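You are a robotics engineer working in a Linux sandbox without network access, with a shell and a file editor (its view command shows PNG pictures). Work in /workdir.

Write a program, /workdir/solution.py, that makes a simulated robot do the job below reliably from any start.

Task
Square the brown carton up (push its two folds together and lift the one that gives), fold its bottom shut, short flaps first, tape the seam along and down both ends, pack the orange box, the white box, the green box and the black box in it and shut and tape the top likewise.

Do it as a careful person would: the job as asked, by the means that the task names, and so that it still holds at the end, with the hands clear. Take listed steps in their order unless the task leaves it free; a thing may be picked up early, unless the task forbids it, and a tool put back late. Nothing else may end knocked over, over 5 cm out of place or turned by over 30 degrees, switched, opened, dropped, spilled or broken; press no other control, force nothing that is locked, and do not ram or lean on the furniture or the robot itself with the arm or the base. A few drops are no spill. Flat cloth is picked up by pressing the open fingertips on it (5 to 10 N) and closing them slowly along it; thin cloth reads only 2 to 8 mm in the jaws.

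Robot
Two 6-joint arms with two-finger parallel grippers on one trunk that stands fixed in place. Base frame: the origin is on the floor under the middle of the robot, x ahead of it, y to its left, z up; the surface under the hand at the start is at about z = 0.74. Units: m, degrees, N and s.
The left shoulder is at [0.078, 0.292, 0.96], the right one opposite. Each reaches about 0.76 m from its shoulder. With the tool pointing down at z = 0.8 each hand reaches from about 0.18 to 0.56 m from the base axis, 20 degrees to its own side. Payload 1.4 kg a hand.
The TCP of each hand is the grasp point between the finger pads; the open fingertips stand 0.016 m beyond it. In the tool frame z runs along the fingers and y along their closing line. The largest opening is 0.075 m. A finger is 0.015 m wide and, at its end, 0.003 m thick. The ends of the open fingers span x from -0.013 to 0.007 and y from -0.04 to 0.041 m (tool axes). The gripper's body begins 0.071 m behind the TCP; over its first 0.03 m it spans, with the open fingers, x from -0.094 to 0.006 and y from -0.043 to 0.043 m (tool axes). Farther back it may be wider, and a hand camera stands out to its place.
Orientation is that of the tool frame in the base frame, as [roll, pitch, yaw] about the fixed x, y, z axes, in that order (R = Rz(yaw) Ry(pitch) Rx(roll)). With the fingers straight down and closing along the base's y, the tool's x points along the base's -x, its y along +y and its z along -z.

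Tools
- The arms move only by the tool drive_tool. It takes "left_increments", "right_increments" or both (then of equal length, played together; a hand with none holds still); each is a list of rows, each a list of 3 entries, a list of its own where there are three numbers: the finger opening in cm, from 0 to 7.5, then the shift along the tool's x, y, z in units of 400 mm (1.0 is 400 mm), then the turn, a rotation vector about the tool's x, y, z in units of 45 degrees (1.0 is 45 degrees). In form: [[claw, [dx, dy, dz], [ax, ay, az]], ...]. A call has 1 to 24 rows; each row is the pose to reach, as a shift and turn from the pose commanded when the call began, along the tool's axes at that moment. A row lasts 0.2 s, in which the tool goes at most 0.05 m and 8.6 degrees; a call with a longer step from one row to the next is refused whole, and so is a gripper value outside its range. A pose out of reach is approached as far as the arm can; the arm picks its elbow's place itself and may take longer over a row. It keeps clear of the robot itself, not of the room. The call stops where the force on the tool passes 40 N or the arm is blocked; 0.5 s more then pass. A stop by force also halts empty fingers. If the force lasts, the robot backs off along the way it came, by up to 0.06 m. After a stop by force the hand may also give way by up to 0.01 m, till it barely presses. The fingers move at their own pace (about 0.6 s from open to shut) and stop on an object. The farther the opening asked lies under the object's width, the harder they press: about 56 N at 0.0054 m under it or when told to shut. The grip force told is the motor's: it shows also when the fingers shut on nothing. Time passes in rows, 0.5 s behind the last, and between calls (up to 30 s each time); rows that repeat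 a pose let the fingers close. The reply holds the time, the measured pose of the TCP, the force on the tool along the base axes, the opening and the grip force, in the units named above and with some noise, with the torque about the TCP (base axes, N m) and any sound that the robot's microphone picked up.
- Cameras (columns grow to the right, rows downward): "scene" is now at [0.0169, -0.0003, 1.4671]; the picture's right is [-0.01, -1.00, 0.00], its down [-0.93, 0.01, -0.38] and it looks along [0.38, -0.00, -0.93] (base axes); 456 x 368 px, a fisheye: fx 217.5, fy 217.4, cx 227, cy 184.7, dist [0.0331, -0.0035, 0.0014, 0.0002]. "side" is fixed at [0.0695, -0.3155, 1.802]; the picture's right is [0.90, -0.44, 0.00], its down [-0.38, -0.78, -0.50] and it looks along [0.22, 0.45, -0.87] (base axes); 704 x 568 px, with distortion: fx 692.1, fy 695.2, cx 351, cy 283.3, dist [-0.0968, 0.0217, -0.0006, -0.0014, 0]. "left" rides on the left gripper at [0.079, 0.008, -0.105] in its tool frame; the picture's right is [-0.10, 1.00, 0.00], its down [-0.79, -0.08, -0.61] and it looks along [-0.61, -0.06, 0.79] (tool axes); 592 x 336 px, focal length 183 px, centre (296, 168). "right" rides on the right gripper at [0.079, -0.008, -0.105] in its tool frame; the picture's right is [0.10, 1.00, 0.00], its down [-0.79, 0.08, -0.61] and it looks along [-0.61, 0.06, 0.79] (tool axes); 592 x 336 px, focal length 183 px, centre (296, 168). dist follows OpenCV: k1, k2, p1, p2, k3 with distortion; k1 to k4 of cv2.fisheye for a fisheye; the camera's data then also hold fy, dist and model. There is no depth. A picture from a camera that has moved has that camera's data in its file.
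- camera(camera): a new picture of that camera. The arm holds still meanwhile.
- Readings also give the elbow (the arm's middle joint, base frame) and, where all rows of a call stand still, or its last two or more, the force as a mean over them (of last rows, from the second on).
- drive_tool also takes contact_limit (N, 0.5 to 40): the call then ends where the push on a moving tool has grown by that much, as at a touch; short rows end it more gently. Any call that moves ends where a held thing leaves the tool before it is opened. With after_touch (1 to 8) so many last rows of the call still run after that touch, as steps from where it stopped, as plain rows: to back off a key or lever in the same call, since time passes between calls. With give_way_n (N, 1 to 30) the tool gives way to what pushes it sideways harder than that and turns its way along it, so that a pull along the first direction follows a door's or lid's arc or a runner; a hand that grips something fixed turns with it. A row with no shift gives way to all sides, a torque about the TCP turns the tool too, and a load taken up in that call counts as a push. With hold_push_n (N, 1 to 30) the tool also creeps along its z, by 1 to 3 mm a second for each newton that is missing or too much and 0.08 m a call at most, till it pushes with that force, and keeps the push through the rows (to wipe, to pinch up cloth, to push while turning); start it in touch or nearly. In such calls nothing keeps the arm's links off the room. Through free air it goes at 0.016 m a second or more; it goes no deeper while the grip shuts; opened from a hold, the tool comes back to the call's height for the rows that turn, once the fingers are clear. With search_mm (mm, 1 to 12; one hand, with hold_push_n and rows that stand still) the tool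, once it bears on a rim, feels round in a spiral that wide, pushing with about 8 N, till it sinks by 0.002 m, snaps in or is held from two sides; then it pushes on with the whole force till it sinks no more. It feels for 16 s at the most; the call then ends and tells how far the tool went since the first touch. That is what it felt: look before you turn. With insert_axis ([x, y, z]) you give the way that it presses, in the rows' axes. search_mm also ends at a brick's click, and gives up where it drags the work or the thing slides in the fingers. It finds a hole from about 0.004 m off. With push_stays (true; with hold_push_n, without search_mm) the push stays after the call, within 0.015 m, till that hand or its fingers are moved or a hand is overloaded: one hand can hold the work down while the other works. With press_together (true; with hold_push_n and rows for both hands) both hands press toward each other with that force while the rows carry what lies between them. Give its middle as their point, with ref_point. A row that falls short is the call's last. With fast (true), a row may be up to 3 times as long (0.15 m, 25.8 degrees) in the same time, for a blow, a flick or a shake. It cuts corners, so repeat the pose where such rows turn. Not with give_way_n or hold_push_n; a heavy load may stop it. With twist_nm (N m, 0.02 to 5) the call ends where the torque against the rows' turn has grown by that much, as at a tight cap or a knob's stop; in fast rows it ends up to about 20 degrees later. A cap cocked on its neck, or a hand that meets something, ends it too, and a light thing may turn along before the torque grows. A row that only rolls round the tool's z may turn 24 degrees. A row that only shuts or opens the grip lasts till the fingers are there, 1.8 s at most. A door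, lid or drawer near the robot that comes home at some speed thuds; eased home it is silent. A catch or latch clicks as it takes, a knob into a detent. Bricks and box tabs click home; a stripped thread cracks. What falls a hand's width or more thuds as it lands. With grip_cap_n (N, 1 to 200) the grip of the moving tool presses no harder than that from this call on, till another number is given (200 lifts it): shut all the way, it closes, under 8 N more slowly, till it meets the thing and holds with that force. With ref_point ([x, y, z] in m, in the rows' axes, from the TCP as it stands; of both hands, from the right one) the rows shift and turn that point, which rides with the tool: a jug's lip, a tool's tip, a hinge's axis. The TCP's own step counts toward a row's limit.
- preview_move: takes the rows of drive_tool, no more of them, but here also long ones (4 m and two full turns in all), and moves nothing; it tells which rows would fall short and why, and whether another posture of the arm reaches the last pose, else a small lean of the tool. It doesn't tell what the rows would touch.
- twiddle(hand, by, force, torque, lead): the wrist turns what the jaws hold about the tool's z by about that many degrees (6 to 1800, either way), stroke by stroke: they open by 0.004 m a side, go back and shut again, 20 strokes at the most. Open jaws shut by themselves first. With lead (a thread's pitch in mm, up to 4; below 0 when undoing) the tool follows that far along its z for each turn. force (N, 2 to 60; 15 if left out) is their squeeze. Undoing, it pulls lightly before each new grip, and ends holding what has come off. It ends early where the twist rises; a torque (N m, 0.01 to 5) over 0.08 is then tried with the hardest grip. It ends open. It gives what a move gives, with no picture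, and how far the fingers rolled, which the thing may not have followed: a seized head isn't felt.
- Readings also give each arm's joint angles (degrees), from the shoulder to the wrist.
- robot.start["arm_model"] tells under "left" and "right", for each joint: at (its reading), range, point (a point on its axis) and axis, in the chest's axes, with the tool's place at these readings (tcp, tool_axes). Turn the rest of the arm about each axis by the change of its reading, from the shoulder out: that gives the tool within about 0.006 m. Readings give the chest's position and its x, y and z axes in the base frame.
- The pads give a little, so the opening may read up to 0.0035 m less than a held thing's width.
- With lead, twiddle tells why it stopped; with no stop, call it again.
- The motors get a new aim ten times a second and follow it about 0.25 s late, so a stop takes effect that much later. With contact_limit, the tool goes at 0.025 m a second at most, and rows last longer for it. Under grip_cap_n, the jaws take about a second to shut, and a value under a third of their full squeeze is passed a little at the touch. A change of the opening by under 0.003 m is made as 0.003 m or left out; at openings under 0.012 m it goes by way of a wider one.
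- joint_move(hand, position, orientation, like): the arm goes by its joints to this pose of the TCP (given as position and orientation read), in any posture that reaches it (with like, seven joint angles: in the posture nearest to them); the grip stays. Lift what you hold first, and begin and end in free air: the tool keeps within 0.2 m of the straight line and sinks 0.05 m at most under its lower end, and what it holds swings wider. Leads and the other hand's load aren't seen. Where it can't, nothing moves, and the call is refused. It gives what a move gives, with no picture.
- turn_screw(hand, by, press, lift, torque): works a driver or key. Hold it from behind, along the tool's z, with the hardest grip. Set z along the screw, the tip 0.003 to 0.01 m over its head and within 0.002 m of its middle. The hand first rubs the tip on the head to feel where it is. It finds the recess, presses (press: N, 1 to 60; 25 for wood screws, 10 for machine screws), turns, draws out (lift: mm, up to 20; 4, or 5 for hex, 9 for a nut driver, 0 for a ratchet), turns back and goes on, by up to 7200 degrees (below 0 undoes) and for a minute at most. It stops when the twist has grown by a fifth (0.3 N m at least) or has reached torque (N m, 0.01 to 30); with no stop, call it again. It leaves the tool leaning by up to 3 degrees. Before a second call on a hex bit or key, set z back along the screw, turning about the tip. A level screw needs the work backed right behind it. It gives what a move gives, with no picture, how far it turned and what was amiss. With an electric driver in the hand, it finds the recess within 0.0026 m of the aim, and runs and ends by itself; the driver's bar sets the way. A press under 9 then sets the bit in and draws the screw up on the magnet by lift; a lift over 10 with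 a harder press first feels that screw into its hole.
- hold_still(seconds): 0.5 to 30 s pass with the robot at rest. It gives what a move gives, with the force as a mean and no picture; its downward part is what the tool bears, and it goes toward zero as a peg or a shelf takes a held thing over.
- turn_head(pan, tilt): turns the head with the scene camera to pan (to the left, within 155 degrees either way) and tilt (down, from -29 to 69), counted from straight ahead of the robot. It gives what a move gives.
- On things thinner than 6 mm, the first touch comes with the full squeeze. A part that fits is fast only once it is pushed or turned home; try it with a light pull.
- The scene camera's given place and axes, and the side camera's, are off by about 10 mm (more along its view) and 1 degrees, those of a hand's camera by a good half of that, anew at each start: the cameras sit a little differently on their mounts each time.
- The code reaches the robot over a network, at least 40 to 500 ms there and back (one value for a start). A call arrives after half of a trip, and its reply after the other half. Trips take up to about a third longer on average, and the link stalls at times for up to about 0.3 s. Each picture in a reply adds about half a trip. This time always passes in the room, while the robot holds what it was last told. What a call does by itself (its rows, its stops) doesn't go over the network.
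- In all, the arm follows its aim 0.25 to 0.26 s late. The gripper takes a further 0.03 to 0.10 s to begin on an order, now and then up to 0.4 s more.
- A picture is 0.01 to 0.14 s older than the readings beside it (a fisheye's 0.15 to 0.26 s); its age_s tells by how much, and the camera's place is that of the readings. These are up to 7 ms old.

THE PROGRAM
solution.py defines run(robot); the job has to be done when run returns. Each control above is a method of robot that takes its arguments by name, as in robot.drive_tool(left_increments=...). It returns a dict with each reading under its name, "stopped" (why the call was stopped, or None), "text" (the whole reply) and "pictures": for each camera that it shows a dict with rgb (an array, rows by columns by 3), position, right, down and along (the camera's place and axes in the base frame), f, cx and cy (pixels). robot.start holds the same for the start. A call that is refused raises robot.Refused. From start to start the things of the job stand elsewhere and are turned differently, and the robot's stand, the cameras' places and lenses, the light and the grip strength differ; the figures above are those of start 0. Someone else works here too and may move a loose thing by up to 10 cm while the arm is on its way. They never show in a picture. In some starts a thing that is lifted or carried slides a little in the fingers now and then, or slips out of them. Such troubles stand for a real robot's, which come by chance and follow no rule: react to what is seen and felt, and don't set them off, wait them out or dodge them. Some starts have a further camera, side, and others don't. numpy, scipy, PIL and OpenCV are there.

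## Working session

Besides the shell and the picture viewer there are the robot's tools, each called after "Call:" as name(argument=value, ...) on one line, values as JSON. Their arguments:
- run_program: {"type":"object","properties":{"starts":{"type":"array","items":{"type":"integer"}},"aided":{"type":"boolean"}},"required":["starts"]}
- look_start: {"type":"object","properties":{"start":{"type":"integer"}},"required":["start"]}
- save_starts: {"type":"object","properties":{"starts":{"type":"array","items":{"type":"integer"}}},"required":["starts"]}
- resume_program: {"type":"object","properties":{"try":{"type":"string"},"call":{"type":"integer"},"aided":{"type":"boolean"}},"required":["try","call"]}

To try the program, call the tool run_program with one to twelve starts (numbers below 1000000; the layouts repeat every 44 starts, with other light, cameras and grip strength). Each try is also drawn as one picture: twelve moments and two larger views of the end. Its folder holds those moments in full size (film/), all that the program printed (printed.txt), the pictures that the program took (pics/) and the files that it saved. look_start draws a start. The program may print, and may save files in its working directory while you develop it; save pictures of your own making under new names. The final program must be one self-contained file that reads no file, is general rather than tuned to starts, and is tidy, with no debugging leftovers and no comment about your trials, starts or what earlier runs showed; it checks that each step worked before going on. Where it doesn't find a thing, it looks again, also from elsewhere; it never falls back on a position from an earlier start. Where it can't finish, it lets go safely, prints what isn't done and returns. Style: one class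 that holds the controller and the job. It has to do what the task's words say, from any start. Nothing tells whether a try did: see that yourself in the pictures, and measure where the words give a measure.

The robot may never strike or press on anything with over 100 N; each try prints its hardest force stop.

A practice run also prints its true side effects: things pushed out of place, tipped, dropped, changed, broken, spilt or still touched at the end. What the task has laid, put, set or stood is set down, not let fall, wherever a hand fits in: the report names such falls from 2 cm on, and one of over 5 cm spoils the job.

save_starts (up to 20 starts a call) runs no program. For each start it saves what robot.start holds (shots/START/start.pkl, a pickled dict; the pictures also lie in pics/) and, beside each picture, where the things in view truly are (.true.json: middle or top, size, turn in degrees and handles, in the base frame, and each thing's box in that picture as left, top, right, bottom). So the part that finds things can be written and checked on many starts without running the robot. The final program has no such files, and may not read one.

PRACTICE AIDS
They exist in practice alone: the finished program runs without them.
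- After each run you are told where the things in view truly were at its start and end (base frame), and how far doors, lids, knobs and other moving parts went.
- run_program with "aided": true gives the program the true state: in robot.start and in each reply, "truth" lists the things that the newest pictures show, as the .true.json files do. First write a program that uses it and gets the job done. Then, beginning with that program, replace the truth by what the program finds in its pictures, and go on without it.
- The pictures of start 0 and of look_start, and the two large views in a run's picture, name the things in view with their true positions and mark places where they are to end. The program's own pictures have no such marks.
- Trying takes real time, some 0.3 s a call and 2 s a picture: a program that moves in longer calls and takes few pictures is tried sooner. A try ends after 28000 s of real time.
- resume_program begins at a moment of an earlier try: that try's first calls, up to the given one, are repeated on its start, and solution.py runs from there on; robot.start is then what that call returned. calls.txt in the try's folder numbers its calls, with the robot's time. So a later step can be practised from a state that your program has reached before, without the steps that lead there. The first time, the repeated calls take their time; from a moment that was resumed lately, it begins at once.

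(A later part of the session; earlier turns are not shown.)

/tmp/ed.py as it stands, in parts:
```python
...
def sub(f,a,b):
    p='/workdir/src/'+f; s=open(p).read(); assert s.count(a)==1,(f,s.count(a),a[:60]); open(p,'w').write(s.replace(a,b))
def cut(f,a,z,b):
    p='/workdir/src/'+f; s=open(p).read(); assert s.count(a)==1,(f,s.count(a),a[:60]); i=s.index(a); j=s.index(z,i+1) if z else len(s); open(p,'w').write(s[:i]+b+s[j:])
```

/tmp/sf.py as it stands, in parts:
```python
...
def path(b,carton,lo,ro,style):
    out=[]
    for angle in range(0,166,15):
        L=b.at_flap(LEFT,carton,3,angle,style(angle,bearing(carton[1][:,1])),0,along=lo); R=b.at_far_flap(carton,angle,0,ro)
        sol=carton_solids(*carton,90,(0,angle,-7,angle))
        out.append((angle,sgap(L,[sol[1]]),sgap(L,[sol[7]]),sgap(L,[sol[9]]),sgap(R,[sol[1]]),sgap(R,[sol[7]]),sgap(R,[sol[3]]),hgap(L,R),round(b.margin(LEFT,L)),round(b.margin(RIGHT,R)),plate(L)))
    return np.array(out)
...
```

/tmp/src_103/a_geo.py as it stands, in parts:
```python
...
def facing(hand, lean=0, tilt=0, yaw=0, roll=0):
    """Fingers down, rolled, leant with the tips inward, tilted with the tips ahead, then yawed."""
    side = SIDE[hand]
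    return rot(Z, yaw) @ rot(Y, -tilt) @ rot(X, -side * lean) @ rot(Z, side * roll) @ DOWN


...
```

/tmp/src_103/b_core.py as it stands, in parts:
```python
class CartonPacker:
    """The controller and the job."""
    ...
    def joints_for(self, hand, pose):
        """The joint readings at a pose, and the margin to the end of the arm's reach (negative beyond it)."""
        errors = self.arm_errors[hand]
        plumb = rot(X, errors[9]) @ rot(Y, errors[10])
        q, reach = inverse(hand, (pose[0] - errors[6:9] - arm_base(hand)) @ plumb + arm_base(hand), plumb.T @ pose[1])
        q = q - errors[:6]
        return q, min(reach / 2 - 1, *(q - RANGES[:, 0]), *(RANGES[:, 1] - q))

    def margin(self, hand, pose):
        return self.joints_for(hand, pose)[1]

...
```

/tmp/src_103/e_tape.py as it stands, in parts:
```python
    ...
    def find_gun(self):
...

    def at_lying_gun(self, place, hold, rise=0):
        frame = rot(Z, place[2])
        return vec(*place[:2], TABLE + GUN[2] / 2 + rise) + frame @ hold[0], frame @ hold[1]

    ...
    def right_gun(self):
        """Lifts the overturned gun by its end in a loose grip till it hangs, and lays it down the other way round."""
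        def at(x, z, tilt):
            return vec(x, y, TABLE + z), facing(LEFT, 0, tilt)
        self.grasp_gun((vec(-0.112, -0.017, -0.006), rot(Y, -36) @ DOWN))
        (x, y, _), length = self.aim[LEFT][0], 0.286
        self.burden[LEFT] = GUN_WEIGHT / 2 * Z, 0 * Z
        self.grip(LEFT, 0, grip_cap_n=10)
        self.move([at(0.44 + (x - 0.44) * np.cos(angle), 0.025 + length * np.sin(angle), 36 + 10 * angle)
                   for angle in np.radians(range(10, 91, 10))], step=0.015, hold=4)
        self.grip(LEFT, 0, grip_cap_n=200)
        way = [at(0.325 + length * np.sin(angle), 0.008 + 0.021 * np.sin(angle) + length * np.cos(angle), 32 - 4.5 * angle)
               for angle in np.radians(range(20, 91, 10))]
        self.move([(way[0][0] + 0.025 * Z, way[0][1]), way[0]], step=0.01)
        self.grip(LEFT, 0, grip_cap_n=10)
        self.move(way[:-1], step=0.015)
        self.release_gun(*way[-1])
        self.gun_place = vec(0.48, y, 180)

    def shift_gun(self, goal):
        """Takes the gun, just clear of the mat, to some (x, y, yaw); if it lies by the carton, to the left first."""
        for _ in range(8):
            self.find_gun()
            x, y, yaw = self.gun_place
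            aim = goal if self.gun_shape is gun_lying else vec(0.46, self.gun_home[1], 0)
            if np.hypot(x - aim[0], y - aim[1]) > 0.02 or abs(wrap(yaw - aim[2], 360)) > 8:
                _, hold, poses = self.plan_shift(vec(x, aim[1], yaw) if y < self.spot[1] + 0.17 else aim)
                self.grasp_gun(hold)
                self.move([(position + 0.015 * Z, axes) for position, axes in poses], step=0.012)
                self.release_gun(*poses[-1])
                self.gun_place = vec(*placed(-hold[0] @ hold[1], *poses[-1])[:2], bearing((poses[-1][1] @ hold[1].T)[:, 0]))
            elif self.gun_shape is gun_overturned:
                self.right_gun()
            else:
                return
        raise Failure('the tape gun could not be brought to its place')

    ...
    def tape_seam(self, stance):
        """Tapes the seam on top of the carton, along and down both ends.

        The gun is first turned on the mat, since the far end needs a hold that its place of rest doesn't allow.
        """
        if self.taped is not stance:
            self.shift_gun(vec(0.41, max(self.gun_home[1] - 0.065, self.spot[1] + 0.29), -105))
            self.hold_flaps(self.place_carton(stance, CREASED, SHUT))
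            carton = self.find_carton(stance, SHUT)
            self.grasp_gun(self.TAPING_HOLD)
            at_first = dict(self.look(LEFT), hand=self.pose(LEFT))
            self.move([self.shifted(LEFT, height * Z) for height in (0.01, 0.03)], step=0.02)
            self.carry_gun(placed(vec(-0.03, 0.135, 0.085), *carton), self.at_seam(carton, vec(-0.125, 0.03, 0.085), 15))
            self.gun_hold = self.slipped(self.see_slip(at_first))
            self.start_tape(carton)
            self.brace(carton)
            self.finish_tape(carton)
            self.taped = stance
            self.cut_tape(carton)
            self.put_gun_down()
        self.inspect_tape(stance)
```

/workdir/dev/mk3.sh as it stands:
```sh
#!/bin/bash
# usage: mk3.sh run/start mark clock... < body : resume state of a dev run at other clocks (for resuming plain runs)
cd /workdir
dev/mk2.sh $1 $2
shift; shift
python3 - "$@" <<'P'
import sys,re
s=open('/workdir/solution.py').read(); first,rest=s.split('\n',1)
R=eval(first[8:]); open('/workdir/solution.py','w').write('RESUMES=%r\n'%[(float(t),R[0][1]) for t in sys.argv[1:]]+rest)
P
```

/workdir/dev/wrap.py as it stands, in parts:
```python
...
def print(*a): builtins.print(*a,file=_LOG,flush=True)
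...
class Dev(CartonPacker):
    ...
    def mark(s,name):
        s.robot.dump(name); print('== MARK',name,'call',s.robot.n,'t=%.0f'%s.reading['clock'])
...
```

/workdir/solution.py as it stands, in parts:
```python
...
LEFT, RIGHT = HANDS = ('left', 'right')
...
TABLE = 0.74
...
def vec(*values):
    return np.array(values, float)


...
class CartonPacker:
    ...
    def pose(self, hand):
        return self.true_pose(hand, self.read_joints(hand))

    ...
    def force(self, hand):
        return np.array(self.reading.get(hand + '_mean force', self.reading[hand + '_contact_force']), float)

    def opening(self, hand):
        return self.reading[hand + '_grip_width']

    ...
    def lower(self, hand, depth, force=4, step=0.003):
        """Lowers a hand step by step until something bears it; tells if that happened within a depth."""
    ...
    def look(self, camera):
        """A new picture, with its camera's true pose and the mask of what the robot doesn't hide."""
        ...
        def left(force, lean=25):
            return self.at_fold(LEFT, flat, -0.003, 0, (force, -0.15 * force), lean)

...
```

View /tmp/m.png

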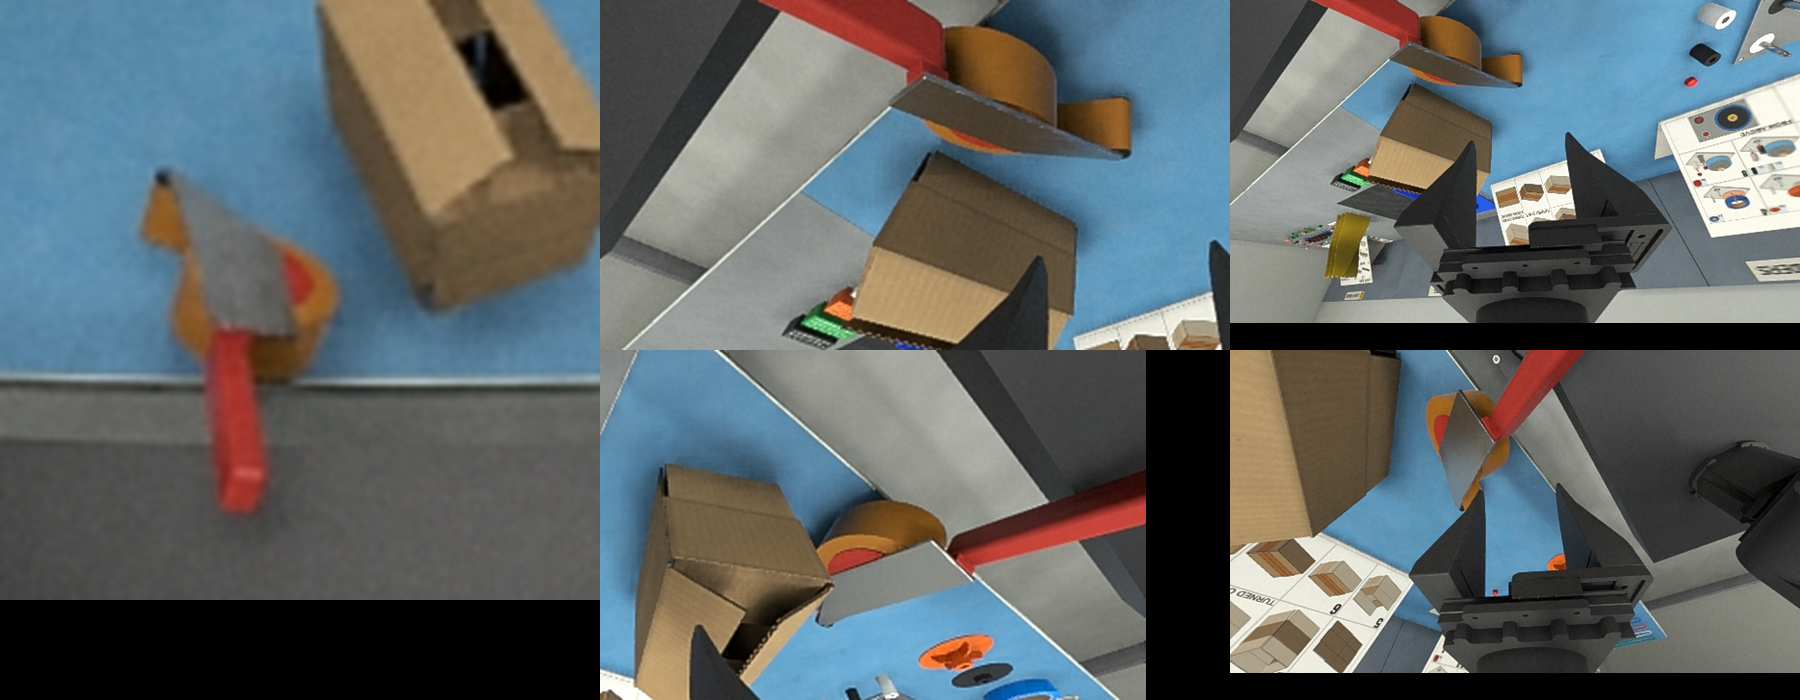

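```bash
cd /workdir; grep -l "right_gun" runs/*/log.txt; grep -l "def right_gun" runs/*/solution.py | head -8; grep -H "left the tool" runs/*/log.txt | grep -i "tape" | cut -c1-90; sed -n '/def take_stock/,$p' src/c_calib.py; cat dev/wrap.py | head -120
```

```text
runs/076_start37/solution.py
runs/077_start2/solution.py
runs/078_start2/solution.py
runs/079_start2/solution.py
runs/080_start19/solution.py
runs/080_start20/solution.py
runs/080_start22/solution.py
runs/080_start29/solution.py
runs/072_start2/log.txt:#272 FAILED tape1 | stopped in row 7 (left hand): the held thing l
runs/072_start2/log.txt:#289 FAILED tape1 | stopped in row 17 (left hand): the held thing 
runs/074_start0/log.txt:#264 FAILED tape1 | stopped in row 9 (left hand): the held thing l
runs/074_start0/log.txt:#353 FAILED tape1 | stopped in row 21 (left hand): the held thing 
runs/074_start2/log.txt:#297 FAILED tape1 | stopped in row 9 (left hand): the held thing l
runs/074_start4/log.txt:#533 FAILED tape1 | stopped in row 5 (left hand): the held thing l
runs/081_start38/log.txt:#444 FAILED tape1 | stopped in row 8 (left hand): the held thing 
runs/086_start92/log.txt:#332 FAILED tape1 | stopped in row 7 (left hand): the held thing 
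runs/090_start1022/log.txt:#559 FAILED tape2 | stopped in row 4 (left hand): the held thin
runs/090_start1024/log.txt:#320 FAILED tape1 | stopped in row 17 (left hand): the held thi
runs/093_start341/log.txt:#317 FAILED tape1 | stopped in row 4 (left hand): the held thing
# ---- dev wrapper ----
import builtins,pickle,base64,json,time,traceback
np.set_printoptions(precision=4,suppress=True,linewidth=220)
_LOG=open('log.txt','w')
def print(*a): builtins.print(*a,file=_LOG,flush=True)
RESUME=None
V=vec; _S=[]
def _logged(name,fmt):
    f=globals()[name]
    def g(*a,**k):
        r=f(*a,**k); t=fmt(r,*a,**k)
        if t: print('  ',t)
        return r
    globals()[name]=g
_logged('fit_carton',lambda r,v,sh,*a:'carton %s %.2f %s'%(r[0].round(3),r[1],getattr(sh,'keywords','')))
_logged('tape_cover',lambda r,*a:'cover %.2f'%r)
_logged('fit_outline',lambda r,b,x0,sp,c,*a:'calib %s'%r[1].sum(0) if len(x0)>9 else 'confirm %s %s'%((r[0]*(1000,1000,1)).round(),r[1][0]) if b.__name__=='moved' else 'gunfit %s %s'%(r[0].round(3),r[1][0]) if c=='red' else '')
class Proxy:
    def __init__(p,robot):
        p.robot=robot; p.n=RESUME['n'] if RESUME else 0; p.f=open('states.pkl','wb'); p.Refused=robot.Refused; p.start=robot.start
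        p.truth={}; p.note(robot.start); p.owner=None; p.j=open('calls.jsonl','w')
        if 'left_position' not in p.start: p.start=robot.hold_still(seconds=0.5); p.n+=1; p.note(p.start)
    def note(p,r):
        if r.get('truth'): p.truth={t['name']:t for t in r['truth']}
    def dump(p,step=None):
        pickle.dump({'n':p.n,'step':step,'vars':{k:(v.__name__ if callable(v) else v) for k,v in vars(p.owner).items() if k not in('robot','reading','views','shape')}},p.f); p.f.flush()
    def __getattr__(p,name):
        def call(**kw):
            p.n+=1
            r=getattr(p.robot,name)(**kw); p.note(r)
            p.j.write(json.dumps({'n':p.n,'name':name,'r':{k:v for k,v in r.items() if k not in('pictures','text')}},default=str)+'\n'); p.j.flush()
            if r.get('stopped'): print('#%d STOPPED'%p.n,r['stopped'][:110])
            for k in r:
                if 'out of reach' in k or (k=='heard' and set(r[k].split(', '))-{'rip','snap'}): print('#%d'%p.n,k[:25],str(r[k])[:150])
            return r
        return call
class Dev(CartonPacker):
    def __init__(s,robot):
        super().__init__(Proxy(robot)); s.robot.owner=s; s.views=[]; s.trace=[]; s.done=0; _S.append(s)
        if RESUME: vars(s).update({k:globals()[v] if k in('taped','gun_shape') and v else v for k,v in RESUME['vars'].items()}); s.row=[next((b for b in s.boxes.values() if np.array_equal(b,r)),r) for r in s.row]
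    def T(s,name): return s.robot.truth.get(name)
    def mark(s,name):
        s.robot.dump(name); print('== MARK',name,'call',s.robot.n,'t=%.0f'%s.reading['clock'])
    def steps(s):
        def wrap_(i,name,f):
            def g():
                try: f()
                except Exception as e:
                    s.flush(); print('#%d FAILED'%s.robot.n,name,'|',str(e)[:90],'|','<'.join(x.name for x in traceback.extract_tb(e.__traceback__)[:0:-1])); s.show(); s.robot.dump('fail'); raise
                s.done=i+1; s.mark(name)
            return g
        names='calibrated stock lined squared stood bottom tape1 over orange white green black top tape2 home'.split()
        all_=[(n,wrap_(i,n,f)) for i,(n,(_,f)) in enumerate(zip(names,super().steps()))]
        return all_[s.done:names.index(globals().get('LAST','home'))+1]
    def play(s,rows,**kw):
        for h in rows:
            bad=min(min(*(q-RANGES[:,0]),*(RANGES[:,1]-q)) for q,c in rows[h])
            if bad<-1: print('!! joint limit',h,round(bad,1),[q.round() for q,c in rows[h] if min(*(q-RANGES[:,0]),*(RANGES[:,1]-q))==bad][0],'<'.join(x.name for x in traceback.extract_stack()[-2:-5:-1]))
        try: super().play(rows,**kw)
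        finally: s.robot.dump()
    def look(s,c):
        if c=='side':
            try: s.robot.camera(camera=c); s.robot.dump()
            except s.robot.Refused: pass
            return
        v=super().look(c); s.robot.dump()
        s.views.append(dict(v,rgb=v['rgb'].astype(np.uint8),n=s.robot.n,truth=dict(s.robot.truth),why=[x.name for x in traceback.extract_stack()[-8:-1]])); return v
    def draw(s,carton,*a,**k):
        try: return super().draw(carton,*a,**k)
        finally: h=str(s.reading.get('heard')); s.trace.append('%d,%d,%d/%d,%d'%(*(s.roller(carton)*1000).round(),*(s.force(LEFT)@carton[1]).round()[::2])+'*'*('rip' in h)+'!'*('snap' in h))
    def flush(s):
        if s.trace: print('   tape',' '.join(s.trace)); s.trace=[]
    def cut_tape(s,c): s.trace.append('press %.1f'%s.press); s.flush(); s.mark('down'); n=s.robot.n; super().cut_tape(c); print('   cut',s.robot.n-n-2,s.heard)
    def start_tape(s,c): s.gun_show(); s.mark('held'); super().start_tape(c)
    def plan_shift(s,goal):
        r=super().plan_shift(goal); print('   shift',s.gun_place.round(3),'->',goal.round(3),'cost %.2f'%r[0],'hold',[i for i,h in enumerate(s.SHIFTING_HOLDS) if h is r[1]],len(r[2])); return r
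    def pick_box(s,c,h,box,*hold): r=super().pick_box(c,h,box,*hold); print('   pick',c,h,np.round(hold,3),s.opening(h),r); return r
    def nudge_box(s,h,p): print('   SWEEP' if len(p)==6 else '   turn',h); super().nudge_box(h,p)
    def bring_back(s,*a): print('   BRING BACK'); super().bring_back(*a)
    def right_gun(s): print('   RIGHT GUN'); super().right_gun(); s.mark('righted')
    def see_slip(s,v): s.gun_show(); r=super().see_slip(v); print("   slip",(r*(1000,1000,1)).round(1)); return r
    def stow_box(s,carton,b): super().stow_box(carton,b); b[2] or s.inside(carton)
    def push_home(s,carton,*a): s.inside(carton); super().push_home(carton,*a); s.inside(carton)
    def inside(s,carton):
        c,F=carton
        if s.robot.truth: s.look(RIGHT); print('   in carton',*[(n,(((V(*t['centre'])-c*(1,1,0))@F-(0,0,0.757))*1000).round().astype(int).tolist(),round(wrap(t['yaw']-bearing(F[:,1]),180)),t['tilt']) for n in BOXES if (t:=s.T(n+' box')) and t['centre'][1]>-0.2])
    def push_long_flap(s,*a): super().push_long_flap(*a); s.show('long')
    def bear_down(s,h,*a): r=super().bear_down(h,*a); print('   bear',h,round(r*1000,1),s.force(h).round()); return r
    def push_short_flaps(s,*a): super().push_short_flaps(*a); s.show('short',())
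    def gun_show(s,h=LEFT):
        g=s.T('red tape gun'); p,R=s.pose(h); G=R@s.gun_hold[1].T; p=p-G@s.gun_hold[0]
        if g: print('   gun',h,((V(*g['centre'])-p)@G*1000).round(),((V(*g['handles'][0])-p)@G*1000+(93,17,0)).round() if 'handles' in g else '')
    def find_box(s,c,v,*a):
        r=super().find_box(c,v,*a); t=s.box_show(c,v,r,1) if r is not None else 'unseen %s %s'%(c,v['camera'])
        if t: print('  ',t)
        return r
    def box_show(s,c,v,p,sc):
        t=s.T(c+' box')
        if t:
            e=V(*(p[:2]-t['centre'][:2])*1000,wrap(p[2]-t['yaw'],180))
            if np.abs(e).max()>9 or sc<0.55: return 'see %s %s %s %.2f %s'%(c,v['camera'],e.round(),sc,'tilt %s'%t['tilt'] if t['tilt'] else '')
        elif sc<0.55: return 'see %s %s %s %.2f'%(c,v['camera'],p.round(3),sc)
    def show(s,t='',hands=HANDS):
        c=s.T('brown carton') or {}
        if c or hands: print('#%d'%s.robot.n,t,*[f"{h[0]}{s.tip(h).round(3)} F{s.force(h).round()}" for h in hands],' '.join(sorted(f"{x['name'][13:].replace(' flap','').replace(' bottom','B').replace(' top','T')}={x['now']:.0f}" for x in s.robot.truth.values() if 'now' in x and abs(x['now'])>2 and 'left wall' not in x['name'] and 'back wall' not in x['name'])),c.get('centre',''),c.get('yaw',''),c.get('tilt',''))
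def main(b): b.run()
def run(robot):
    global RESUME
    for t,x in RESUMES:
        if abs(robot.start.get('clock',-9)-t)<0.3: RESUME=pickle.loads(base64.b64decode(x))
    assert RESUME or robot.start.get('clock',9)<1, robot.start.get('clock')
    b=Dev(robot)
    try: main(b)
    except BaseException: print(traceback.format_exc()[-900:])
    finally:
        b.robot.dump('end'); pickle.dump(b.views,open('views.pkl','wb'))
```

```bash
cd /workdir; grep -l "RIGHT GUN" runs/*/log.txt; for r in 077 078 079; do echo == $r; cut -c1-170 runs/${r}_start2/log.txt | tail -14; done; grep -n "def take_stock" -A32 src/*.py | cut -d- -f3-; grep -n "^def search" -A34 src/a_geo.py; grep -n "^def hand_solids" -A12 src/a_geo.py
```

```text
== 077
   carton [ 0.39  -0.003 30.861  2.309] 0.77 {'upper': (0, 0, 0, 0)}
#482 FAILED white | Can't pickle <function upright at 0x7fdb899fc0e0>: import of module '<run_path>' failed | dump<play<swing<pinch<slide_carton<place_carton<pack_box
#482  l[0.331 0.096 0.937] F[ 0. -0.  0.] r[ 0.445 -0.104  0.938] F[-3. -1. -1.] backB=86 backT=7 frontB=87 leftB=89 right wall=90 [0.356, 0.053, 0.787] 32.0 86
       ~~~~~~~~~~~~^^^^^^
  File "solution.py", line 1811, in attempt
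    return step()
  File "solution.py", line 1890, in g
    s.flush(); print('#%d FAILED'%s.robot.n,name,'|',str(e)[:90],'|','<'.join(x.name for x in traceback.extract_tb(e.__traceback__)[:0:-1])); s.show(); s.robot.dump('fail
                                                                                                                                                        ~~~~~~~~~~~~^^^^^^
  File "solution.py", line 1867, in dump
    pickle.dump({'n':p.n,'step':step,'vars':{k:v for k,v in vars(p.owner).items() if k not in('robot','reading','views')}},p.f); p.f.flush()
    ~~~~~~~~~~~^^^^^^^^^^^^^^^^^^^^^^^^^^^^^^^^^^^^^^^^^^^^^^^^^^^^^^^^^^^^^^^^^^^^^^^^^^^^^^^^^^^^^^^^^^^^^^^^^^^^^^^^^^^^^^^^
_pickle.PicklingError: Can't pickle <function upright at 0x7fdb899fc0e0>: import of module '<run_path>' failed

== 078
   see white scene [ 7. -1. 13.] 0.71 tilt 90
   see white right [11. 16. -0.] 0.53 tilt 90
   see white right [14.  9. -1.] 0.55 tilt 90
   pick white right [48.     8.    -0.01   0.018] 0.0667 False
   see white right [ 15.  12. -10.] 0.51 tilt 90
   see white right [16. 10. -1.] 0.52 tilt 90
   pick white right [48.     8.    -0.01   0.018] 0.0667 False
   see white scene [ 6. -0. 14.] 0.70 tilt 90
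   see white right [ 14.  11. -10.] 0.54 tilt 90
   see white right [13.  8. -1.] 0.56 tilt 90
   pick white right [48.     8.    -0.01   0.018] 0.0667 False
#837 FAILED white | the boxes could not be lined up | line_boxes_up<bring_back<bring_back<pack_box
#837  l[0.172 0.535 0.997] F[ 0.  0. -1.] r[ 0.164 -0.526  1.003] F[-0. -1. -1.]  [0.36, 0.034, 0.787] 22.0 86
Stopped, as the boxes could not be lined up. Not done: white, green, black.
== 079
   in carton ('orange', [-62, -10, 11], 0, 4) ('white', [-3, -18, 5], -1, 177)
== MARK white call 615 t=1075
   carton [ 0.384 -0.031 21.914 -0.794] 0.93 {'upper': (0, 0, 0, 0)}
   pick green right [10.     0.     0.015  0.019] 0.0464 True
   confirm [ 0.  0. -0.] [86 79]
   in carton ('orange', [-61, -7, 11], 0, 4) ('white', [-2, -15, 5], -1, 177) ('green', [-52, -13, 45], 0, 4)
   in carton ('orange', [-61, -7, 11], 0, 4) ('white', [-2, -15, 5], -1, 177) ('green', [-67, -13, 45], -4, 4)
== MARK green call 647 t=1127
   carton [ 0.384 -0.031 21.832 -0.779] 0.93 {'upper': (0, 0, 0, 0)}
   pick black right [10.     0.     0.015  0.019] 0.0464 True
   confirm [ 0. -0.  0.] [84 79]
   in carton ('orange', [-61, -8, 11], 0, 4) ('white', [-2, -15, 5], -1, 178) ('green', [-67, -13, 45], -4, 4) ('black', [-2, -13, 39], 0, 2)
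== MARK black call 676 t=1171
The carton is packed, and shut and taped at both ends.
src/f_boxes.py:36:    def take_stock(self):
        """Finds the things on the bench, and chooses where the boxes are to wait and where the carton is to stand."""
        view = self.look('scene')
        self.placard, self.gap = find_placard(view), find_gap(view)
        tote, score = locate(view, functools.partial(box_solids, size=TOTE), 'blue', (0.5, -0.32, 0), 0.15, 10)
        self.find_flat()
        self.find_gun()
        self.gun_home = self.gun_place
        self.find_boxes(BOXES)
        self.tote = tote if score > 0.4 else FAR_AWAY[0][:3]
        self.fixtures = [self.placard, CHEST_PLATE, *rims(*self.tote, TOTE)]
        self.row = self.find_row(view)
        y = np.clip(-0.04, self.gun_home[1] - 0.47, max(self.gun_home[1] - 0.36, -0.1))
        self.spot = vec(0.382, y, np.interp(y, (-0.1, -0.04), (18, 25)))

    def obstacles(self, without):
        things = [(place, BOX) for colour, place in self.boxes.items() if colour != without]
        return things + self.fixtures + [((*self.gun_place, TABLE), GUN), bounds(self.solids)]

    def strain(self, hand, poses, opening, obstacles):
        """A cost for poses that lie near the end of the arm's range or near obstacles; infinite if they can't be had."""
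        q = np.array([self.joints_for(hand, pose)[0] for pose in [(poses[0][0] + 0.052 * Z, poses[0][1]), *poses]])
        margin, bend = min((q - RANGES[:, 0]).min(), (RANGES[:, 1] - q).min()), q[:, 2].min() - self.LEAST_BEND
        if margin < 0.5 or bend < 0 or (gap := min(clearance(pose, opening, obstacles) for pose in poses)) < 0.001:
            return np.inf
        return max(1 - margin / 8, 0) * 3 + max(1 - bend / 12, 0) ** 2 * 25 + max(0.008 - gap, 0) * 400

    def at_box(self, box, tilt, lean=0, back=0, height=0.014):
        """The pose of a hand that holds a box across, with its fingertips some way back from the box's middle."""
        frame = rot(Z, box[2])
        return tip_at(vec(*box[:2], box[3] + height) - back * frame[:, 0], frame @ rot(Y, -tilt) @ rot(X, lean) @ DOWN)

    def at_leaning_box(self, box, size, lean, *hold):
455:def search(view, shape, colour, guess, reach, yaws, cell=0.003, core=slice(None)):
456-    """The (x, y, yaw) near a guess at which the solids shape(x, y, yaw) best match a colour, and a score up to 1.
457-
458-    The core solids should have the colour, and nothing should have it just outside all the solids.
459-    """
460-    corners = np.concatenate(shape(*guess[:2], 0))
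461-    half, play = int(np.linalg.norm(np.ptp(corners, axis=0)) / 1.5 / cell) + 8, int(reach / cell)
462-    places = level_grid(*guess[:2], np.concatenate(shape(*guess[:2], 0)[core])[:, 2].mean(), half + play, cell)
463-    pixels = project(view, places)
464-    votes = np.where(is_colour(sample(view['rgb'], pixels), colour), 1, -1) * (sample(view['clear'], pixels) > 0)
465-    barred = np.any([covers(place, places[half:-half, half:-half], 0.02) for place in view['barred']], axis=0)
466-    found = []
467-    for yaw in yaws:
468-        solids = shape(*guess[:2], yaw)
469-        inside, whole = (sample(shadow(view, part), pixels[play:-play, play:-play]) // 128
470-                         for part in (solids[core], solids))
471-        rim = cv2.dilate(whole, np.ones((7, 7))) - whole
472-        pattern = inside / max(inside.sum(), 1) - rim / max(rim.sum(), 1)
473-        scores = cv2.matchTemplate(votes.astype(np.float32), pattern.astype(np.float32) / 2, cv2.TM_CCORR)
474-        scores[barred] = -1
475-        row, column = np.unravel_index(scores.argmax(), scores.shape)
476-        found.append((scores.max(), *places[row + half, column + half, :2], yaw))
477-    score, *pose = max(found)
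478-    return vec(*pose), score
479-
480-
481-def locate(view, shape, colour, guess, reach, turn, core=slice(None)):
482-    """A coarse search within some reach and turn of a guess, and then a fine one."""
483-    guess = search(view, shape, colour, guess, reach, guess[2] + np.arange(-turn, turn + 1, 10), 0.004, core)[0]
484-    return search(view, shape, colour, guess, 0.015, guess[2] + np.arange(-14, 15, 2), 0.0015, core)
485-
486-
487-def without_stretches(view, colour, guess, reach):
488-    """A picture in which the stretches of a colour that are too wide to be a box count as hidden."""
489-    pixels = project(view, level_grid(*guess[:2], TABLE, int(reach / 0.004) + 50, 0.004))
180:def hand_solids(opening):
181-    """Fingers, body, wrist and camera in the tool frame, at an opening in metres."""
182-    finger = vec((0.006, 0, 0.016), (-0.009, 0, 0.016), (0.006, 0.003, 0.016), (-0.009, 0.003, 0.016),
183-                 (0.006, 0, -0.065), (0.006, 0.024, -0.055), (-0.094, 0, -0.047), (-0.094, 0, -0.065),
184-                 (-0.094, 0.012, -0.055), (-0.05, 0.036, -0.06), (-0.02, 0.036, -0.06)) + opening / 2 * Y
185-    return [finger, finger * (1, -1, 1), block((-0.094, -0.05, -0.09), (0.006, 0.05, -0.064)),
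186-            block((-0.078, -0.034, -0.2), (-0.01, 0.034, -0.09)), block((0.06, -0.025, -0.127), (0.098, 0.025, -0.089))]
187-
188-
189-@functools.lru_cache
190-def hand_points(opening):
191-    """Points all over the hand, in the tool frame."""
192-    return np.array([a + (b - a) * share for solid in hand_solids(opening)
```

```bash
cd /workdir; cat > /tmp/e4.py <<'EOF'
exec(open('/workdir/dev/ed.py').read())
f='e_tape.py'
sub(f,'''    def at_lying_gun(self, place, hold, rise=0):''','''    def gun_lane(self):
        """The y at which the gun can be turned round, between the carton and the things to its left."""
        return max(self.gun_home[1] - 0.065, self.spot[1] + 0.29)

    def at_lying_gun(self, place, hold, rise=0):''')
sub(f,'vec(0.46, self.gun_home[1], 0)','vec(0.46, self.gun_lane(), 0)')
sub(f,'vec(0.41, max(self.gun_home[1] - 0.065, self.spot[1] + 0.29), -105)','vec(0.41, self.gun_lane(), -105)')
EOF
python3 /tmp/e4.py; cat > /tmp/body_rg.py <<'EOF'
LAST='lined'
def main(b):
    move=b.move
    def mv(*a,**k):
        move(*a,**k); g=b.T('red tape gun') or {}
        print('#%d'%b.robot.n,b.pose(LEFT)[0].round(3),b.force(LEFT).round(),round(b.opening(LEFT),4),g.get('centre'),g.get('yaw'),g.get('tilt'))
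    b.shift_gun(vec(0.46,b.gun_lane(),0)); b.mark('lane')
    b.move=mv
    grip=b.grip
    def gr(*a,**k): grip(*a,**k); b.look('scene')
    b.grip=gr
    b.right_gun(); b.look('scene')
    b.find_gun(); print(b.gun_place,b.gun_shape.__name__,b.T('red tape gun'))
EOF
dev/mk3.sh 95/2032 lined 385.8 < /tmp/body_rg.py; python3 -m py_compile solution.py
```

```text
resume 095_start2032 call 218 375.0
```

Call:
resume_program(try="094_start2032", call=227, aided=true)

```text
start 2032: the program ran to its end; ended at 416 s after 20 calls; force stops 0; side effects: none; picture: runs/104_start2032/film.png
truly, at the start (base frame, m): brown carton middle [0.423, 0.038, 0.742], turned -85.0 degrees; orange box middle [0.659, -0.111, 0.757], turned -6.0 degrees; brown carton inside top [0.384, 0.034, 0.808], turned -85.0 degrees; white box middle [0.591, -0.019, 0.757], turned -79.0 degrees; green box middle [0.614, 0.122, 0.757], turned -162.0 degrees; black box middle [0.722, 0.006, 0.757], turned -77.0 degrees; brown carton back bottom flap middle [0.356, -0.099, 0.75], turned to 0.0 degrees (shut 90.0, open 0.0); brown carton back wall middle [0.435, -0.092, 0.75], turned to 178.0 degrees (shut 90.0, open 0.0); brown carton left bottom flap middle [0.346, 0.061, 0.748], turned to 0.0 degrees (shut 90.0, open 0.0); brown carton left wall middle [0.421, 0.068, 0.748], turned to 2.0 degrees (shut 90.0, open 0.0); brown carton front bottom flap middle [0.345, 0.031, 0.742], turned to 0.0 degrees (shut 90.0, open 0.0); brown carton left top flap middle [0.495, 0.074, 0.748], turned to 0.0 degrees (shut 90.0, open 0.0); red tape gun middle [0.482, 0.339, 0.769], turned 12.0 degrees; brown carton back top flap middle [0.513, -0.085, 0.75], turned to 0.0 degrees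 (shut 90.0, open 0.0); brown carton front top flap middle [0.502, 0.044, 0.742], turned to 0.0 degrees (shut 90.0, open 0.0); roll hub middle [0.39, 0.505, 0.756], turned -90.0 degrees
truly, at the end (base frame, m): brown carton middle [0.423, 0.037, 0.742], turned -85.0 degrees; orange box middle [0.409, -0.303, 0.757], turned -1.0 degrees; brown carton inside top [0.384, 0.034, 0.808], turned -85.0 degrees; white box middle [0.412, -0.384, 0.757], turned -1.0 degrees; green box middle [0.411, -0.465, 0.757], turned 180.0 degrees; black box middle [0.411, -0.544, 0.757], turned 180.0 degrees; red tape gun middle [0.46, 0.273, 0.769], turned 0.0 degrees; brown carton left bottom flap middle [0.346, 0.061, 0.748], turned to 0.3 degrees (shut 90.0, open 0.0); brown carton left wall middle [0.421, 0.067, 0.748], turned to 2.0 degrees (shut 90.0, open 0.0); brown carton front bottom flap middle [0.345, 0.031, 0.742], turned to 0.1 degrees (shut 90.0, open 0.0); brown carton left top flap middle [0.495, 0.074, 0.748], turned to 0.0 degrees (shut 90.0, open 0.0); roll hub middle [0.39, 0.505, 0.756], turned -90.0 degrees; brown carton front top flap middle [0.502, 0.044, 0.742], turned to 0.0 degrees (shut 90.0, open 0.0); white guide roller middle [0.505, 0.485, 0.762], turned -90.0 degrees; black guide roller middle [0.57, 0.485, 0.762], turned -90.0 degrees; brown carton back bottom flap middle [0.356, -0.099, 0.75], turned to 0.5 degrees (shut 90.0, open 0.0)
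truly, parts that move: brown carton back bottom flap turns from 90 (shut) to 0 (open) degrees: 0 at the start, 0 to 0.5 on the way, 0.5 at the end; brown carton back wall turns from 90 (shut) to 0 (open) degrees: 178 at the start, 178 to 178 on the way, 178 at the end; brown carton left bottom flap turns from 90 (shut) to 0 (open) degrees: 0 at the start, 0 to 0.3 on the way, 0.3 at the end; brown carton left wall turns from 90 (shut) to 0 (open) degrees: 2 at the start, 2 to 2 on the way, 2 at the end; brown carton front bottom flap turns from 90 (shut) to 0 (open) degrees: 0 at the start, 0 to 0.1 on the way, 0.1 at the end; brown carton left top flap turns from 90 (shut) to 0 (open) degrees: 0 at the start, 0 to 0 on the way, 0 at the end; brown carton back top flap turns from 90 (shut) to 0 (open) degrees: 0 at the start, 0 to 0 on the way, 0 at the end; brown carton front top flap turns from 90 (shut) to 0 (open) degrees: 0 at the start, 0 to 0 on the way, 0 at the end
```

```bash
cd /workdir; cut -c1-200 runs/104*/log.txt | tail -40; ls runs/104*/pics | grep png | tr '\n' ' '
```

```text
   shift [ 0.486  0.34  10.   ] -> [0.46  0.276 0.   ] cost 0.10 hold [0] 13
   gunfit [ 0.482  0.344 12.339] [80 80]
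== MARK lane call 235 t=410
   RIGHT GUN
   gunfit [0.46  0.275 0.035] [76 75]
#238 left hand out of reach, a row 4 (row 4: the arm would meet the robot's body; short by 0.004 m and 0.0 degrees)
ile "solution.py", line 1411, in right_gun
    self.grasp_gun((vec(-0.112, -0.017, -0.006), rot(Y, -36) @ DOWN))
    ~~~~~~~~~~~~~~^^^^^^^^^^^^^^^^^^^^^^^^^^^^^^^^^^^^^^^^^^^^^^^^^^^
  File "solution.py", line 1349, in grasp_gun
    self.move((position - 0.05 * axes[:, 2], axes))
    ~~~~~~~~~^^^^^^^^^^^^^^^^^^^^^^^^^^^^^^^^^^^^^^
  File "solution.py", line 2108, in mv
    move(*a,**k); g=b.T('red tape gun') or {}
    ~~~~^^^^^^^^
  File "solution.py", line 652, in move
    self.play({hand: rows[hand] + rows[hand][-1:] * hold for hand in rows}, **options)
    ~~~~~~~~~^^^^^^^^^^^^^^^^^^^^^^^^^^^^^^^^^^^^^^^^^^^^^^^^^^^^^^^^^^^^^^^^^^^^^^^^^
  File "solution.py", line 2046, in play
    try: super().play(rows,**kw)
         ~~~~~~~~~~~~^^^^^^^^^^^
  File "solution.py", line 707, in play
    raise Stopped(trouble)
<run_path>.Stopped: left hand out of reach, approached as far as the arm can

266_scene.png 268_left.png 283_scene.png 285_left.png 
```

```bash
cd /workdir; sed -i 's/vec(0.46, self.gun_lane(), 0)/vec(0.5, self.gun_lane(), 0)/' src/e_tape.py; sed -i 's/vec(0.46,b.gun_lane(),0)/vec(0.5,b.gun_lane(),0)/' /tmp/body_rg.py; dev/mk3.sh 95/2032 lined 385.8 < /tmp/body_rg.py; python3 -m py_compile solution.py
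```

```text
resume 095_start2032 call 218 375.0
```

Call:
resume_program(try="094_start2032", call=227, aided=true)

```text
start 2032: the program ran to its end; ended at 446 s after 38 calls; force stops 0; side effects: ct gun is still touched; picture: runs/105_start2032/film.png
truly, at the start (base frame, m): brown carton middle [0.423, 0.038, 0.742], turned -85.0 degrees; orange box middle [0.659, -0.111, 0.757], turned -6.0 degrees; brown carton inside top [0.384, 0.034, 0.808], turned -85.0 degrees; white box middle [0.591, -0.019, 0.757], turned -79.0 degrees; green box middle [0.614, 0.122, 0.757], turned -162.0 degrees; black box middle [0.722, 0.006, 0.757], turned -77.0 degrees; brown carton back bottom flap middle [0.356, -0.099, 0.75], turned to 0.0 degrees (shut 90.0, open 0.0); brown carton back wall middle [0.435, -0.092, 0.75], turned to 178.0 degrees (shut 90.0, open 0.0); brown carton left bottom flap middle [0.346, 0.061, 0.748], turned to 0.0 degrees (shut 90.0, open 0.0); brown carton left wall middle [0.421, 0.068, 0.748], turned to 2.0 degrees (shut 90.0, open 0.0); brown carton front bottom flap middle [0.345, 0.031, 0.742], turned to 0.0 degrees (shut 90.0, open 0.0); brown carton left top flap middle [0.495, 0.074, 0.748], turned to 0.0 degrees (shut 90.0, open 0.0); red tape gun middle [0.482, 0.339, 0.769], turned 12.0 degrees; brown carton back top flap middle [0.513, -0.085, 0.75], turned to 0.0 degrees (shut 90.0, open 0.0); brown carton front top flap middle [0.502, 0.044, 0.742], turned to 0.0 degrees (shut 90.0, open 0.0); roll hub middle [0.39, 0.505, 0.756], turned -90.0 degrees
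truly, at the end (base frame, m): brown carton middle [0.423, 0.037, 0.742], turned -85.0 degrees; orange box middle [0.409, -0.303, 0.757], turned -1.0 degrees; brown carton inside top [0.384, 0.034, 0.808], turned -85.0 degrees; white box middle [0.412, -0.384, 0.757], turned -1.0 degrees; green box middle [0.411, -0.465, 0.757], turned 180.0 degrees; black box middle [0.411, -0.544, 0.757], turned 180.0 degrees; red tape gun middle [0.694, 0.168, 0.828], turned -99.0 degrees; carton leaflet middle [0.881, 0.037, 0.873], turned -87.0 degrees; red end cap middle [0.64, 0.485, 0.747], turned 90.0 degrees; brown carton left top flap middle [0.495, 0.074, 0.748], turned to 0.0 degrees (shut 90.0, open 0.0); black guide roller middle [0.57, 0.485, 0.762], turned -90.0 degrees; brown carton front top flap middle [0.502, 0.044, 0.742], turned to 0.0 degrees (shut 90.0, open 0.0); white guide roller middle [0.505, 0.485, 0.762], turned -90.0 degrees; brown carton left wall middle [0.421, 0.067, 0.748], turned to 2.0 degrees (shut 90.0, open 0.0); brown carton back top flap middle [0.513, -0.085, 0.75], turned to 0.0 degrees (shut 90.0, open 0.0); brown carton left bottom flap middle [0.346, 0.061, 0.748], turned to 0.3 degrees (shut 90.0, open 0.0)
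truly, parts that move: brown carton back bottom flap turns from 90 (shut) to 0 (open) degrees: 0 at the start, 0 to 0.5 on the way, 0.5 at the end; brown carton back wall turns from 90 (shut) to 0 (open) degrees: 178 at the start, 178 to 178 on the way, 178 at the end; brown carton left bottom flap turns from 90 (shut) to 0 (open) degrees: 0 at the start, 0 to 0.3 on the way, 0.3 at the end; brown carton left wall turns from 90 (shut) to 0 (open) degrees: 2 at the start, 2 to 2 on the way, 2 at the end; brown carton front bottom flap turns from 90 (shut) to 0 (open) degrees: 0 at the start, 0 to 0.1 on the way, 0.1 at the end; brown carton left top flap turns from 90 (shut) to 0 (open) degrees: 0 at the start, 0 to 0 on the way, 0 at the end; brown carton back top flap turns from 90 (shut) to 0 (open) degrees: 0 at the start, 0 to 0 on the way, 0 at the end; brown carton front top flap turns from 90 (shut) to 0 (open) degrees: 0 at the start, 0 to 0 on the way, 0 at the end
```

```bash
cd /workdir; cut -c1-260 runs/105*/log.txt | tail -40; ls runs/105*/pics | grep png | tr '\n' ' '
```

```text
   shift [ 0.486  0.34  10.   ] -> [0.5   0.276 0.   ] cost 0.10 hold [0] 13
   gunfit [ 0.482  0.344 12.339] [80 80]
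== MARK lane call 236 t=412
   RIGHT GUN
   gunfit [ 0.503  0.274 -0.565] [75 72]
#239 [0.354 0.259 0.802] [-0.  1.  2.] 0.0598 [0.501, 0.273, 0.769] 0.0 0
#240 [0.39  0.258 0.762] [-3. -0.  2.] 0.0598 [0.501, 0.273, 0.769] 0.0 0
#242 [0.392 0.258 0.763] [-1.  0.  0.] 0.0218 [0.501, 0.273, 0.769] 0.0 0
#244 [0.393 0.258 0.764] [-1.  1. -2.] 0.0221 [0.501, 0.273, 0.769] 0.0 0
#247 [0.432 0.256 1.044] [-1. -0. -4.] 0.0221 [0.476, 0.268, 0.947] -3.0 72
#248 [0.432 0.256 1.044] [-2.  0. -5.] 0.0218 [0.476, 0.269, 0.947] -3.0 72
#250 [0.418 0.258 1.021] [ 4. -1. -3.] 0.0218 [0.426, 0.274, 0.916] 174.0 93
#251 [0.42  0.259 1.021] [ 1. -0. -3.] 0.0221 [0.428, 0.274, 0.916] 177.0 92
#254 [0.671 0.224 0.877] [-3.  1. 26.] 0.069 [0.667, 0.165, 0.828] -96.0 97
#255 [0.705 0.232 0.862] [ 1.  1. 27.] 0.0715 [0.691, 0.167, 0.829] -98.0 115
#256 STOPPED stopped in row 3 (left hand): the arm was blocked; the commanded pose is now the measured one
 b.look('scene')
    ~~~~~~~~~~~^^
  File "solution.py", line 2067, in right_gun
    def right_gun(s): print('   RIGHT GUN'); super().right_gun(); s.mark('righted')
                                             ~~~~~~~~~~~~~~~~~^^
  File "solution.py", line 1423, in right_gun
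    self.release_gun(*way[-1])
    ~~~~~~~~~~~~~~~~^^^^^^^^^^
  File "solution.py", line 1385, in release_gun
    self.settle((position + 0.015 * Z, axes), tolerance=0.002, tries=2)
    ~~~~~~~~~~~^^^^^^^^^^^^^^^^^^^^^^^^^^^^^^^^^^^^^^^^^^^^^^^^^^^^^^^^
  File "solution.py", line 720, in settle
    self.play(rows)
    ~~~~~~~~~^^^^^^
  File "solution.py", line 2046, in play
    try: super().play(rows,**kw)
         ~~~~~~~~~~~~^^^^^^^^^^^
  File "solution.py", line 707, in play
    raise Stopped(trouble)
<run_path>.Stopped: stopped in row 3 (left hand): the arm was blocked; the commanded pose is now the measured one

266_scene.png 268_left.png 284_scene.png 286_left.png 291_scene.png 293_scene.png 297_scene.png 300_scene.png 
```

```bash
cd /workdir; cat src/*.py > /tmp/sol.py; grep -n "^RANGES" -A2 src/a_geo.py; grep -n "^def facing" -A8 src/a_geo.py; python3 - <<'EOF'
import sys; sys.path.insert(0,'/tmp')
from sol import *
class R: start={'left_position':[.3,.2,1],'left_orientation':[180,0,180],'right_position':[.3,-.2,1],'right_orientation':[180,0,180]}
b=CartonPacker(R())
np.set_printoptions(precision=0,suppress=True,linewidth=200)
for x,z in ((0.42,1.03),(0.46,1.02),(0.49,0.99),(0.52,0.96),(0.55,0.92),(0.58,0.85),(0.6,0.77)):
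    print(x,z,[ (t,round(b.margin(LEFT,(vec(x,0.26,z),facing(LEFT,0,t))))) for t in (-15,-5,5,15,25)])
for r in (0,90,150,170,180,-170):
    print(r,b.joints_for(LEFT,(vec(0.42,0.26,1.0),facing(LEFT,0,40,0,r))))
EOF
```

```text
23:RANGES = np.array([[-148, 173], [-88, 118], [2, 175], [-88, 88], [2, 178], [-118, 118]], float)
24-SHOULDER, UPPER_ARM, WRIST = 0.02, 0.264, 0.0741
25-FOREARM = np.array([-0.06, 0, 0.245])
108:def facing(hand, lean=0, tilt=0, yaw=0, roll=0):
109-    """Fingers down, rolled, leant with the tips inward, tilted with the tips ahead, then yawed."""
110-    side = SIDE[hand]
111-    return rot(Z, yaw) @ rot(Y, -tilt) @ rot(X, -side * lean) @ rot(Z, side * roll) @ DOWN
112-
113-
114-def tip_at(point, axes):
115-    """The pose that has the fingertips at a point."""
116-    return point - axes @ TIP, axes
0.42 1.03 [(-15, -36), (-5, -20), (5, -2), (15, 13), (25, 26)]
0.46 1.02 [(-15, -33), (-5, -27), (5, -8), (15, 11), (25, 27)]
0.49 0.99 [(-15, -30), (-5, -22), (5, -9), (15, 14), (25, 32)]
0.52 0.96 [(-15, -37), (-5, -22), (5, -11), (15, 13), (25, 33)]
0.55 0.92 [(-15, -45), (-5, -28), (5, -10), (15, 9), (25, 30)]
0.58 0.85 [(-15, -51), (-5, -33), (5, -13), (15, 7), (25, 28)]
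0.6 0.77 [(-15, -56), (-5, -37), (5, -16), (15, 5), (25, 26)]
0 (array([  8.,  -6., 112.,  34.,  95.,   6.]), np.float64(53.680528472924635))
90 (array([ -1., -14., 125.,  29.,  89.,  89.]), np.float64(28.69361047616711))
150 (array([  5., -20., 135.,  25.,  93., 154.]), np.float64(-35.52386595290841))
170 (array([  8., -20., 136.,  25.,  95., 176.]), np.float64(-58.43135862206594))
180 (array([  10.,  -20.,  136.,   25.,   97., -172.]), np.float64(-54.04934593880586))
-170 (array([  12.,  -20.,  135.,   25.,   98., -161.]), np.float64(-42.57748189786827))
```

```bash
cd /workdir; cat > /tmp/e5.py <<'EOF'
exec(open('/workdir/dev/ed.py').read())
f='e_tape.py'
cut(f,'        self.move([at(0.44 + (x - 0.44)','        self.grip(LEFT, 0, grip_cap_n=10)\n        self.move(way[:-1]','''        self.move([at(0.5 + (x - 0.5) * np.cos(angle), 0.025 + length * np.sin(angle), 36 + 22 * angle)
                   for angle in np.radians(range(10, 91, 10))], step=0.015, hold=4)
        self.grip(LEFT, 0, grip_cap_n=200)
        self.move([at(0.49, 0.31, 25), at(0.49, 0.285, 16)], step=0.015)
        self.lower(LEFT, 0.08, 2.5, 0.006)
        lean = np.arccos(min((self.pose(LEFT)[0][2] - TABLE - 0.008) / length, 0.95))
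        way = [at(0.49 + length * (np.sin(angle) - np.sin(lean)), 0.008 + 0.018 * share + length * np.cos(angle),
                  16 + 9 * share) for share, angle in np.linspace((0, lean), (1, np.pi / 2), 8)]
''')
EOF
python3 /tmp/e5.py; sed -n '/def right_gun/,/def shift_gun/p' src/e_tape.py; cat > /tmp/body_rg.py <<'EOF'
LAST='lined'
def main(b):
    move=b.move
    def mv(*a,**k):
        move(*a,**k); g=b.T('red tape gun') or {}
        print('#%d'%b.robot.n,b.pose(LEFT)[0].round(3),b.force(LEFT).round(),round(b.opening(LEFT),4),g.get('centre'),g.get('yaw'),g.get('tilt'))
    b.shift_gun(vec(0.52,b.gun_lane(),0)); b.mark('lane')
    b.move=mv
    grip=b.grip; grasp=b.grasp_gun
    def gr(*a,**k): grip(*a,**k); b.look('scene')
    b.grip=gr
    b.grasp_gun=lambda h: grasp((h[0]-0.02*X+0.006*Z,h[1]))
    b.right_gun(); b.look('scene'); b.grasp_gun=grasp
    b.find_gun(); print(b.gun_place,b.gun_shape.__name__,b.T('red tape gun'))
    b.shift_gun(vec(0.41,b.gun_lane(),-105)); print(b.gun_place,b.gun_shape.__name__,b.T('red tape gun'))
EOF
dev/mk3.sh 95/2032 lined 385.8 < /tmp/body_rg.py; python3 -m py_compile solution.py
```

```text
    def right_gun(self):
        """Lifts the overturned gun by its end in a loose grip till it hangs, and lays it down the other way round."""
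        def at(x, z, tilt):
            return vec(x, y, TABLE + z), facing(LEFT, 0, tilt)
        self.grasp_gun((vec(-0.112, -0.017, -0.006), rot(Y, -36) @ DOWN))
        (x, y, _), length = self.aim[LEFT][0], 0.286
        self.burden[LEFT] = GUN_WEIGHT / 2 * Z, 0 * Z
        self.grip(LEFT, 0, grip_cap_n=10)
        self.move([at(0.5 + (x - 0.5) * np.cos(angle), 0.025 + length * np.sin(angle), 36 + 22 * angle)
                   for angle in np.radians(range(10, 91, 10))], step=0.015, hold=4)
        self.grip(LEFT, 0, grip_cap_n=200)
        self.move([at(0.49, 0.31, 25), at(0.49, 0.285, 16)], step=0.015)
        self.lower(LEFT, 0.08, 2.5, 0.006)
        lean = np.arccos(min((self.pose(LEFT)[0][2] - TABLE - 0.008) / length, 0.95))
        way = [at(0.49 + length * (np.sin(angle) - np.sin(lean)), 0.008 + 0.018 * share + length * np.cos(angle),
                  16 + 9 * share) for share, angle in np.linspace((0, lean), (1, np.pi / 2), 8)]
        self.grip(LEFT, 0, grip_cap_n=10)
        self.move(way[:-1], step=0.015)
        self.release_gun(*way[-1])
        self.gun_place = vec(0.48, y, 180)

    def shift_gun(self, goal):
resume 095_start2032 call 218 375.0
```

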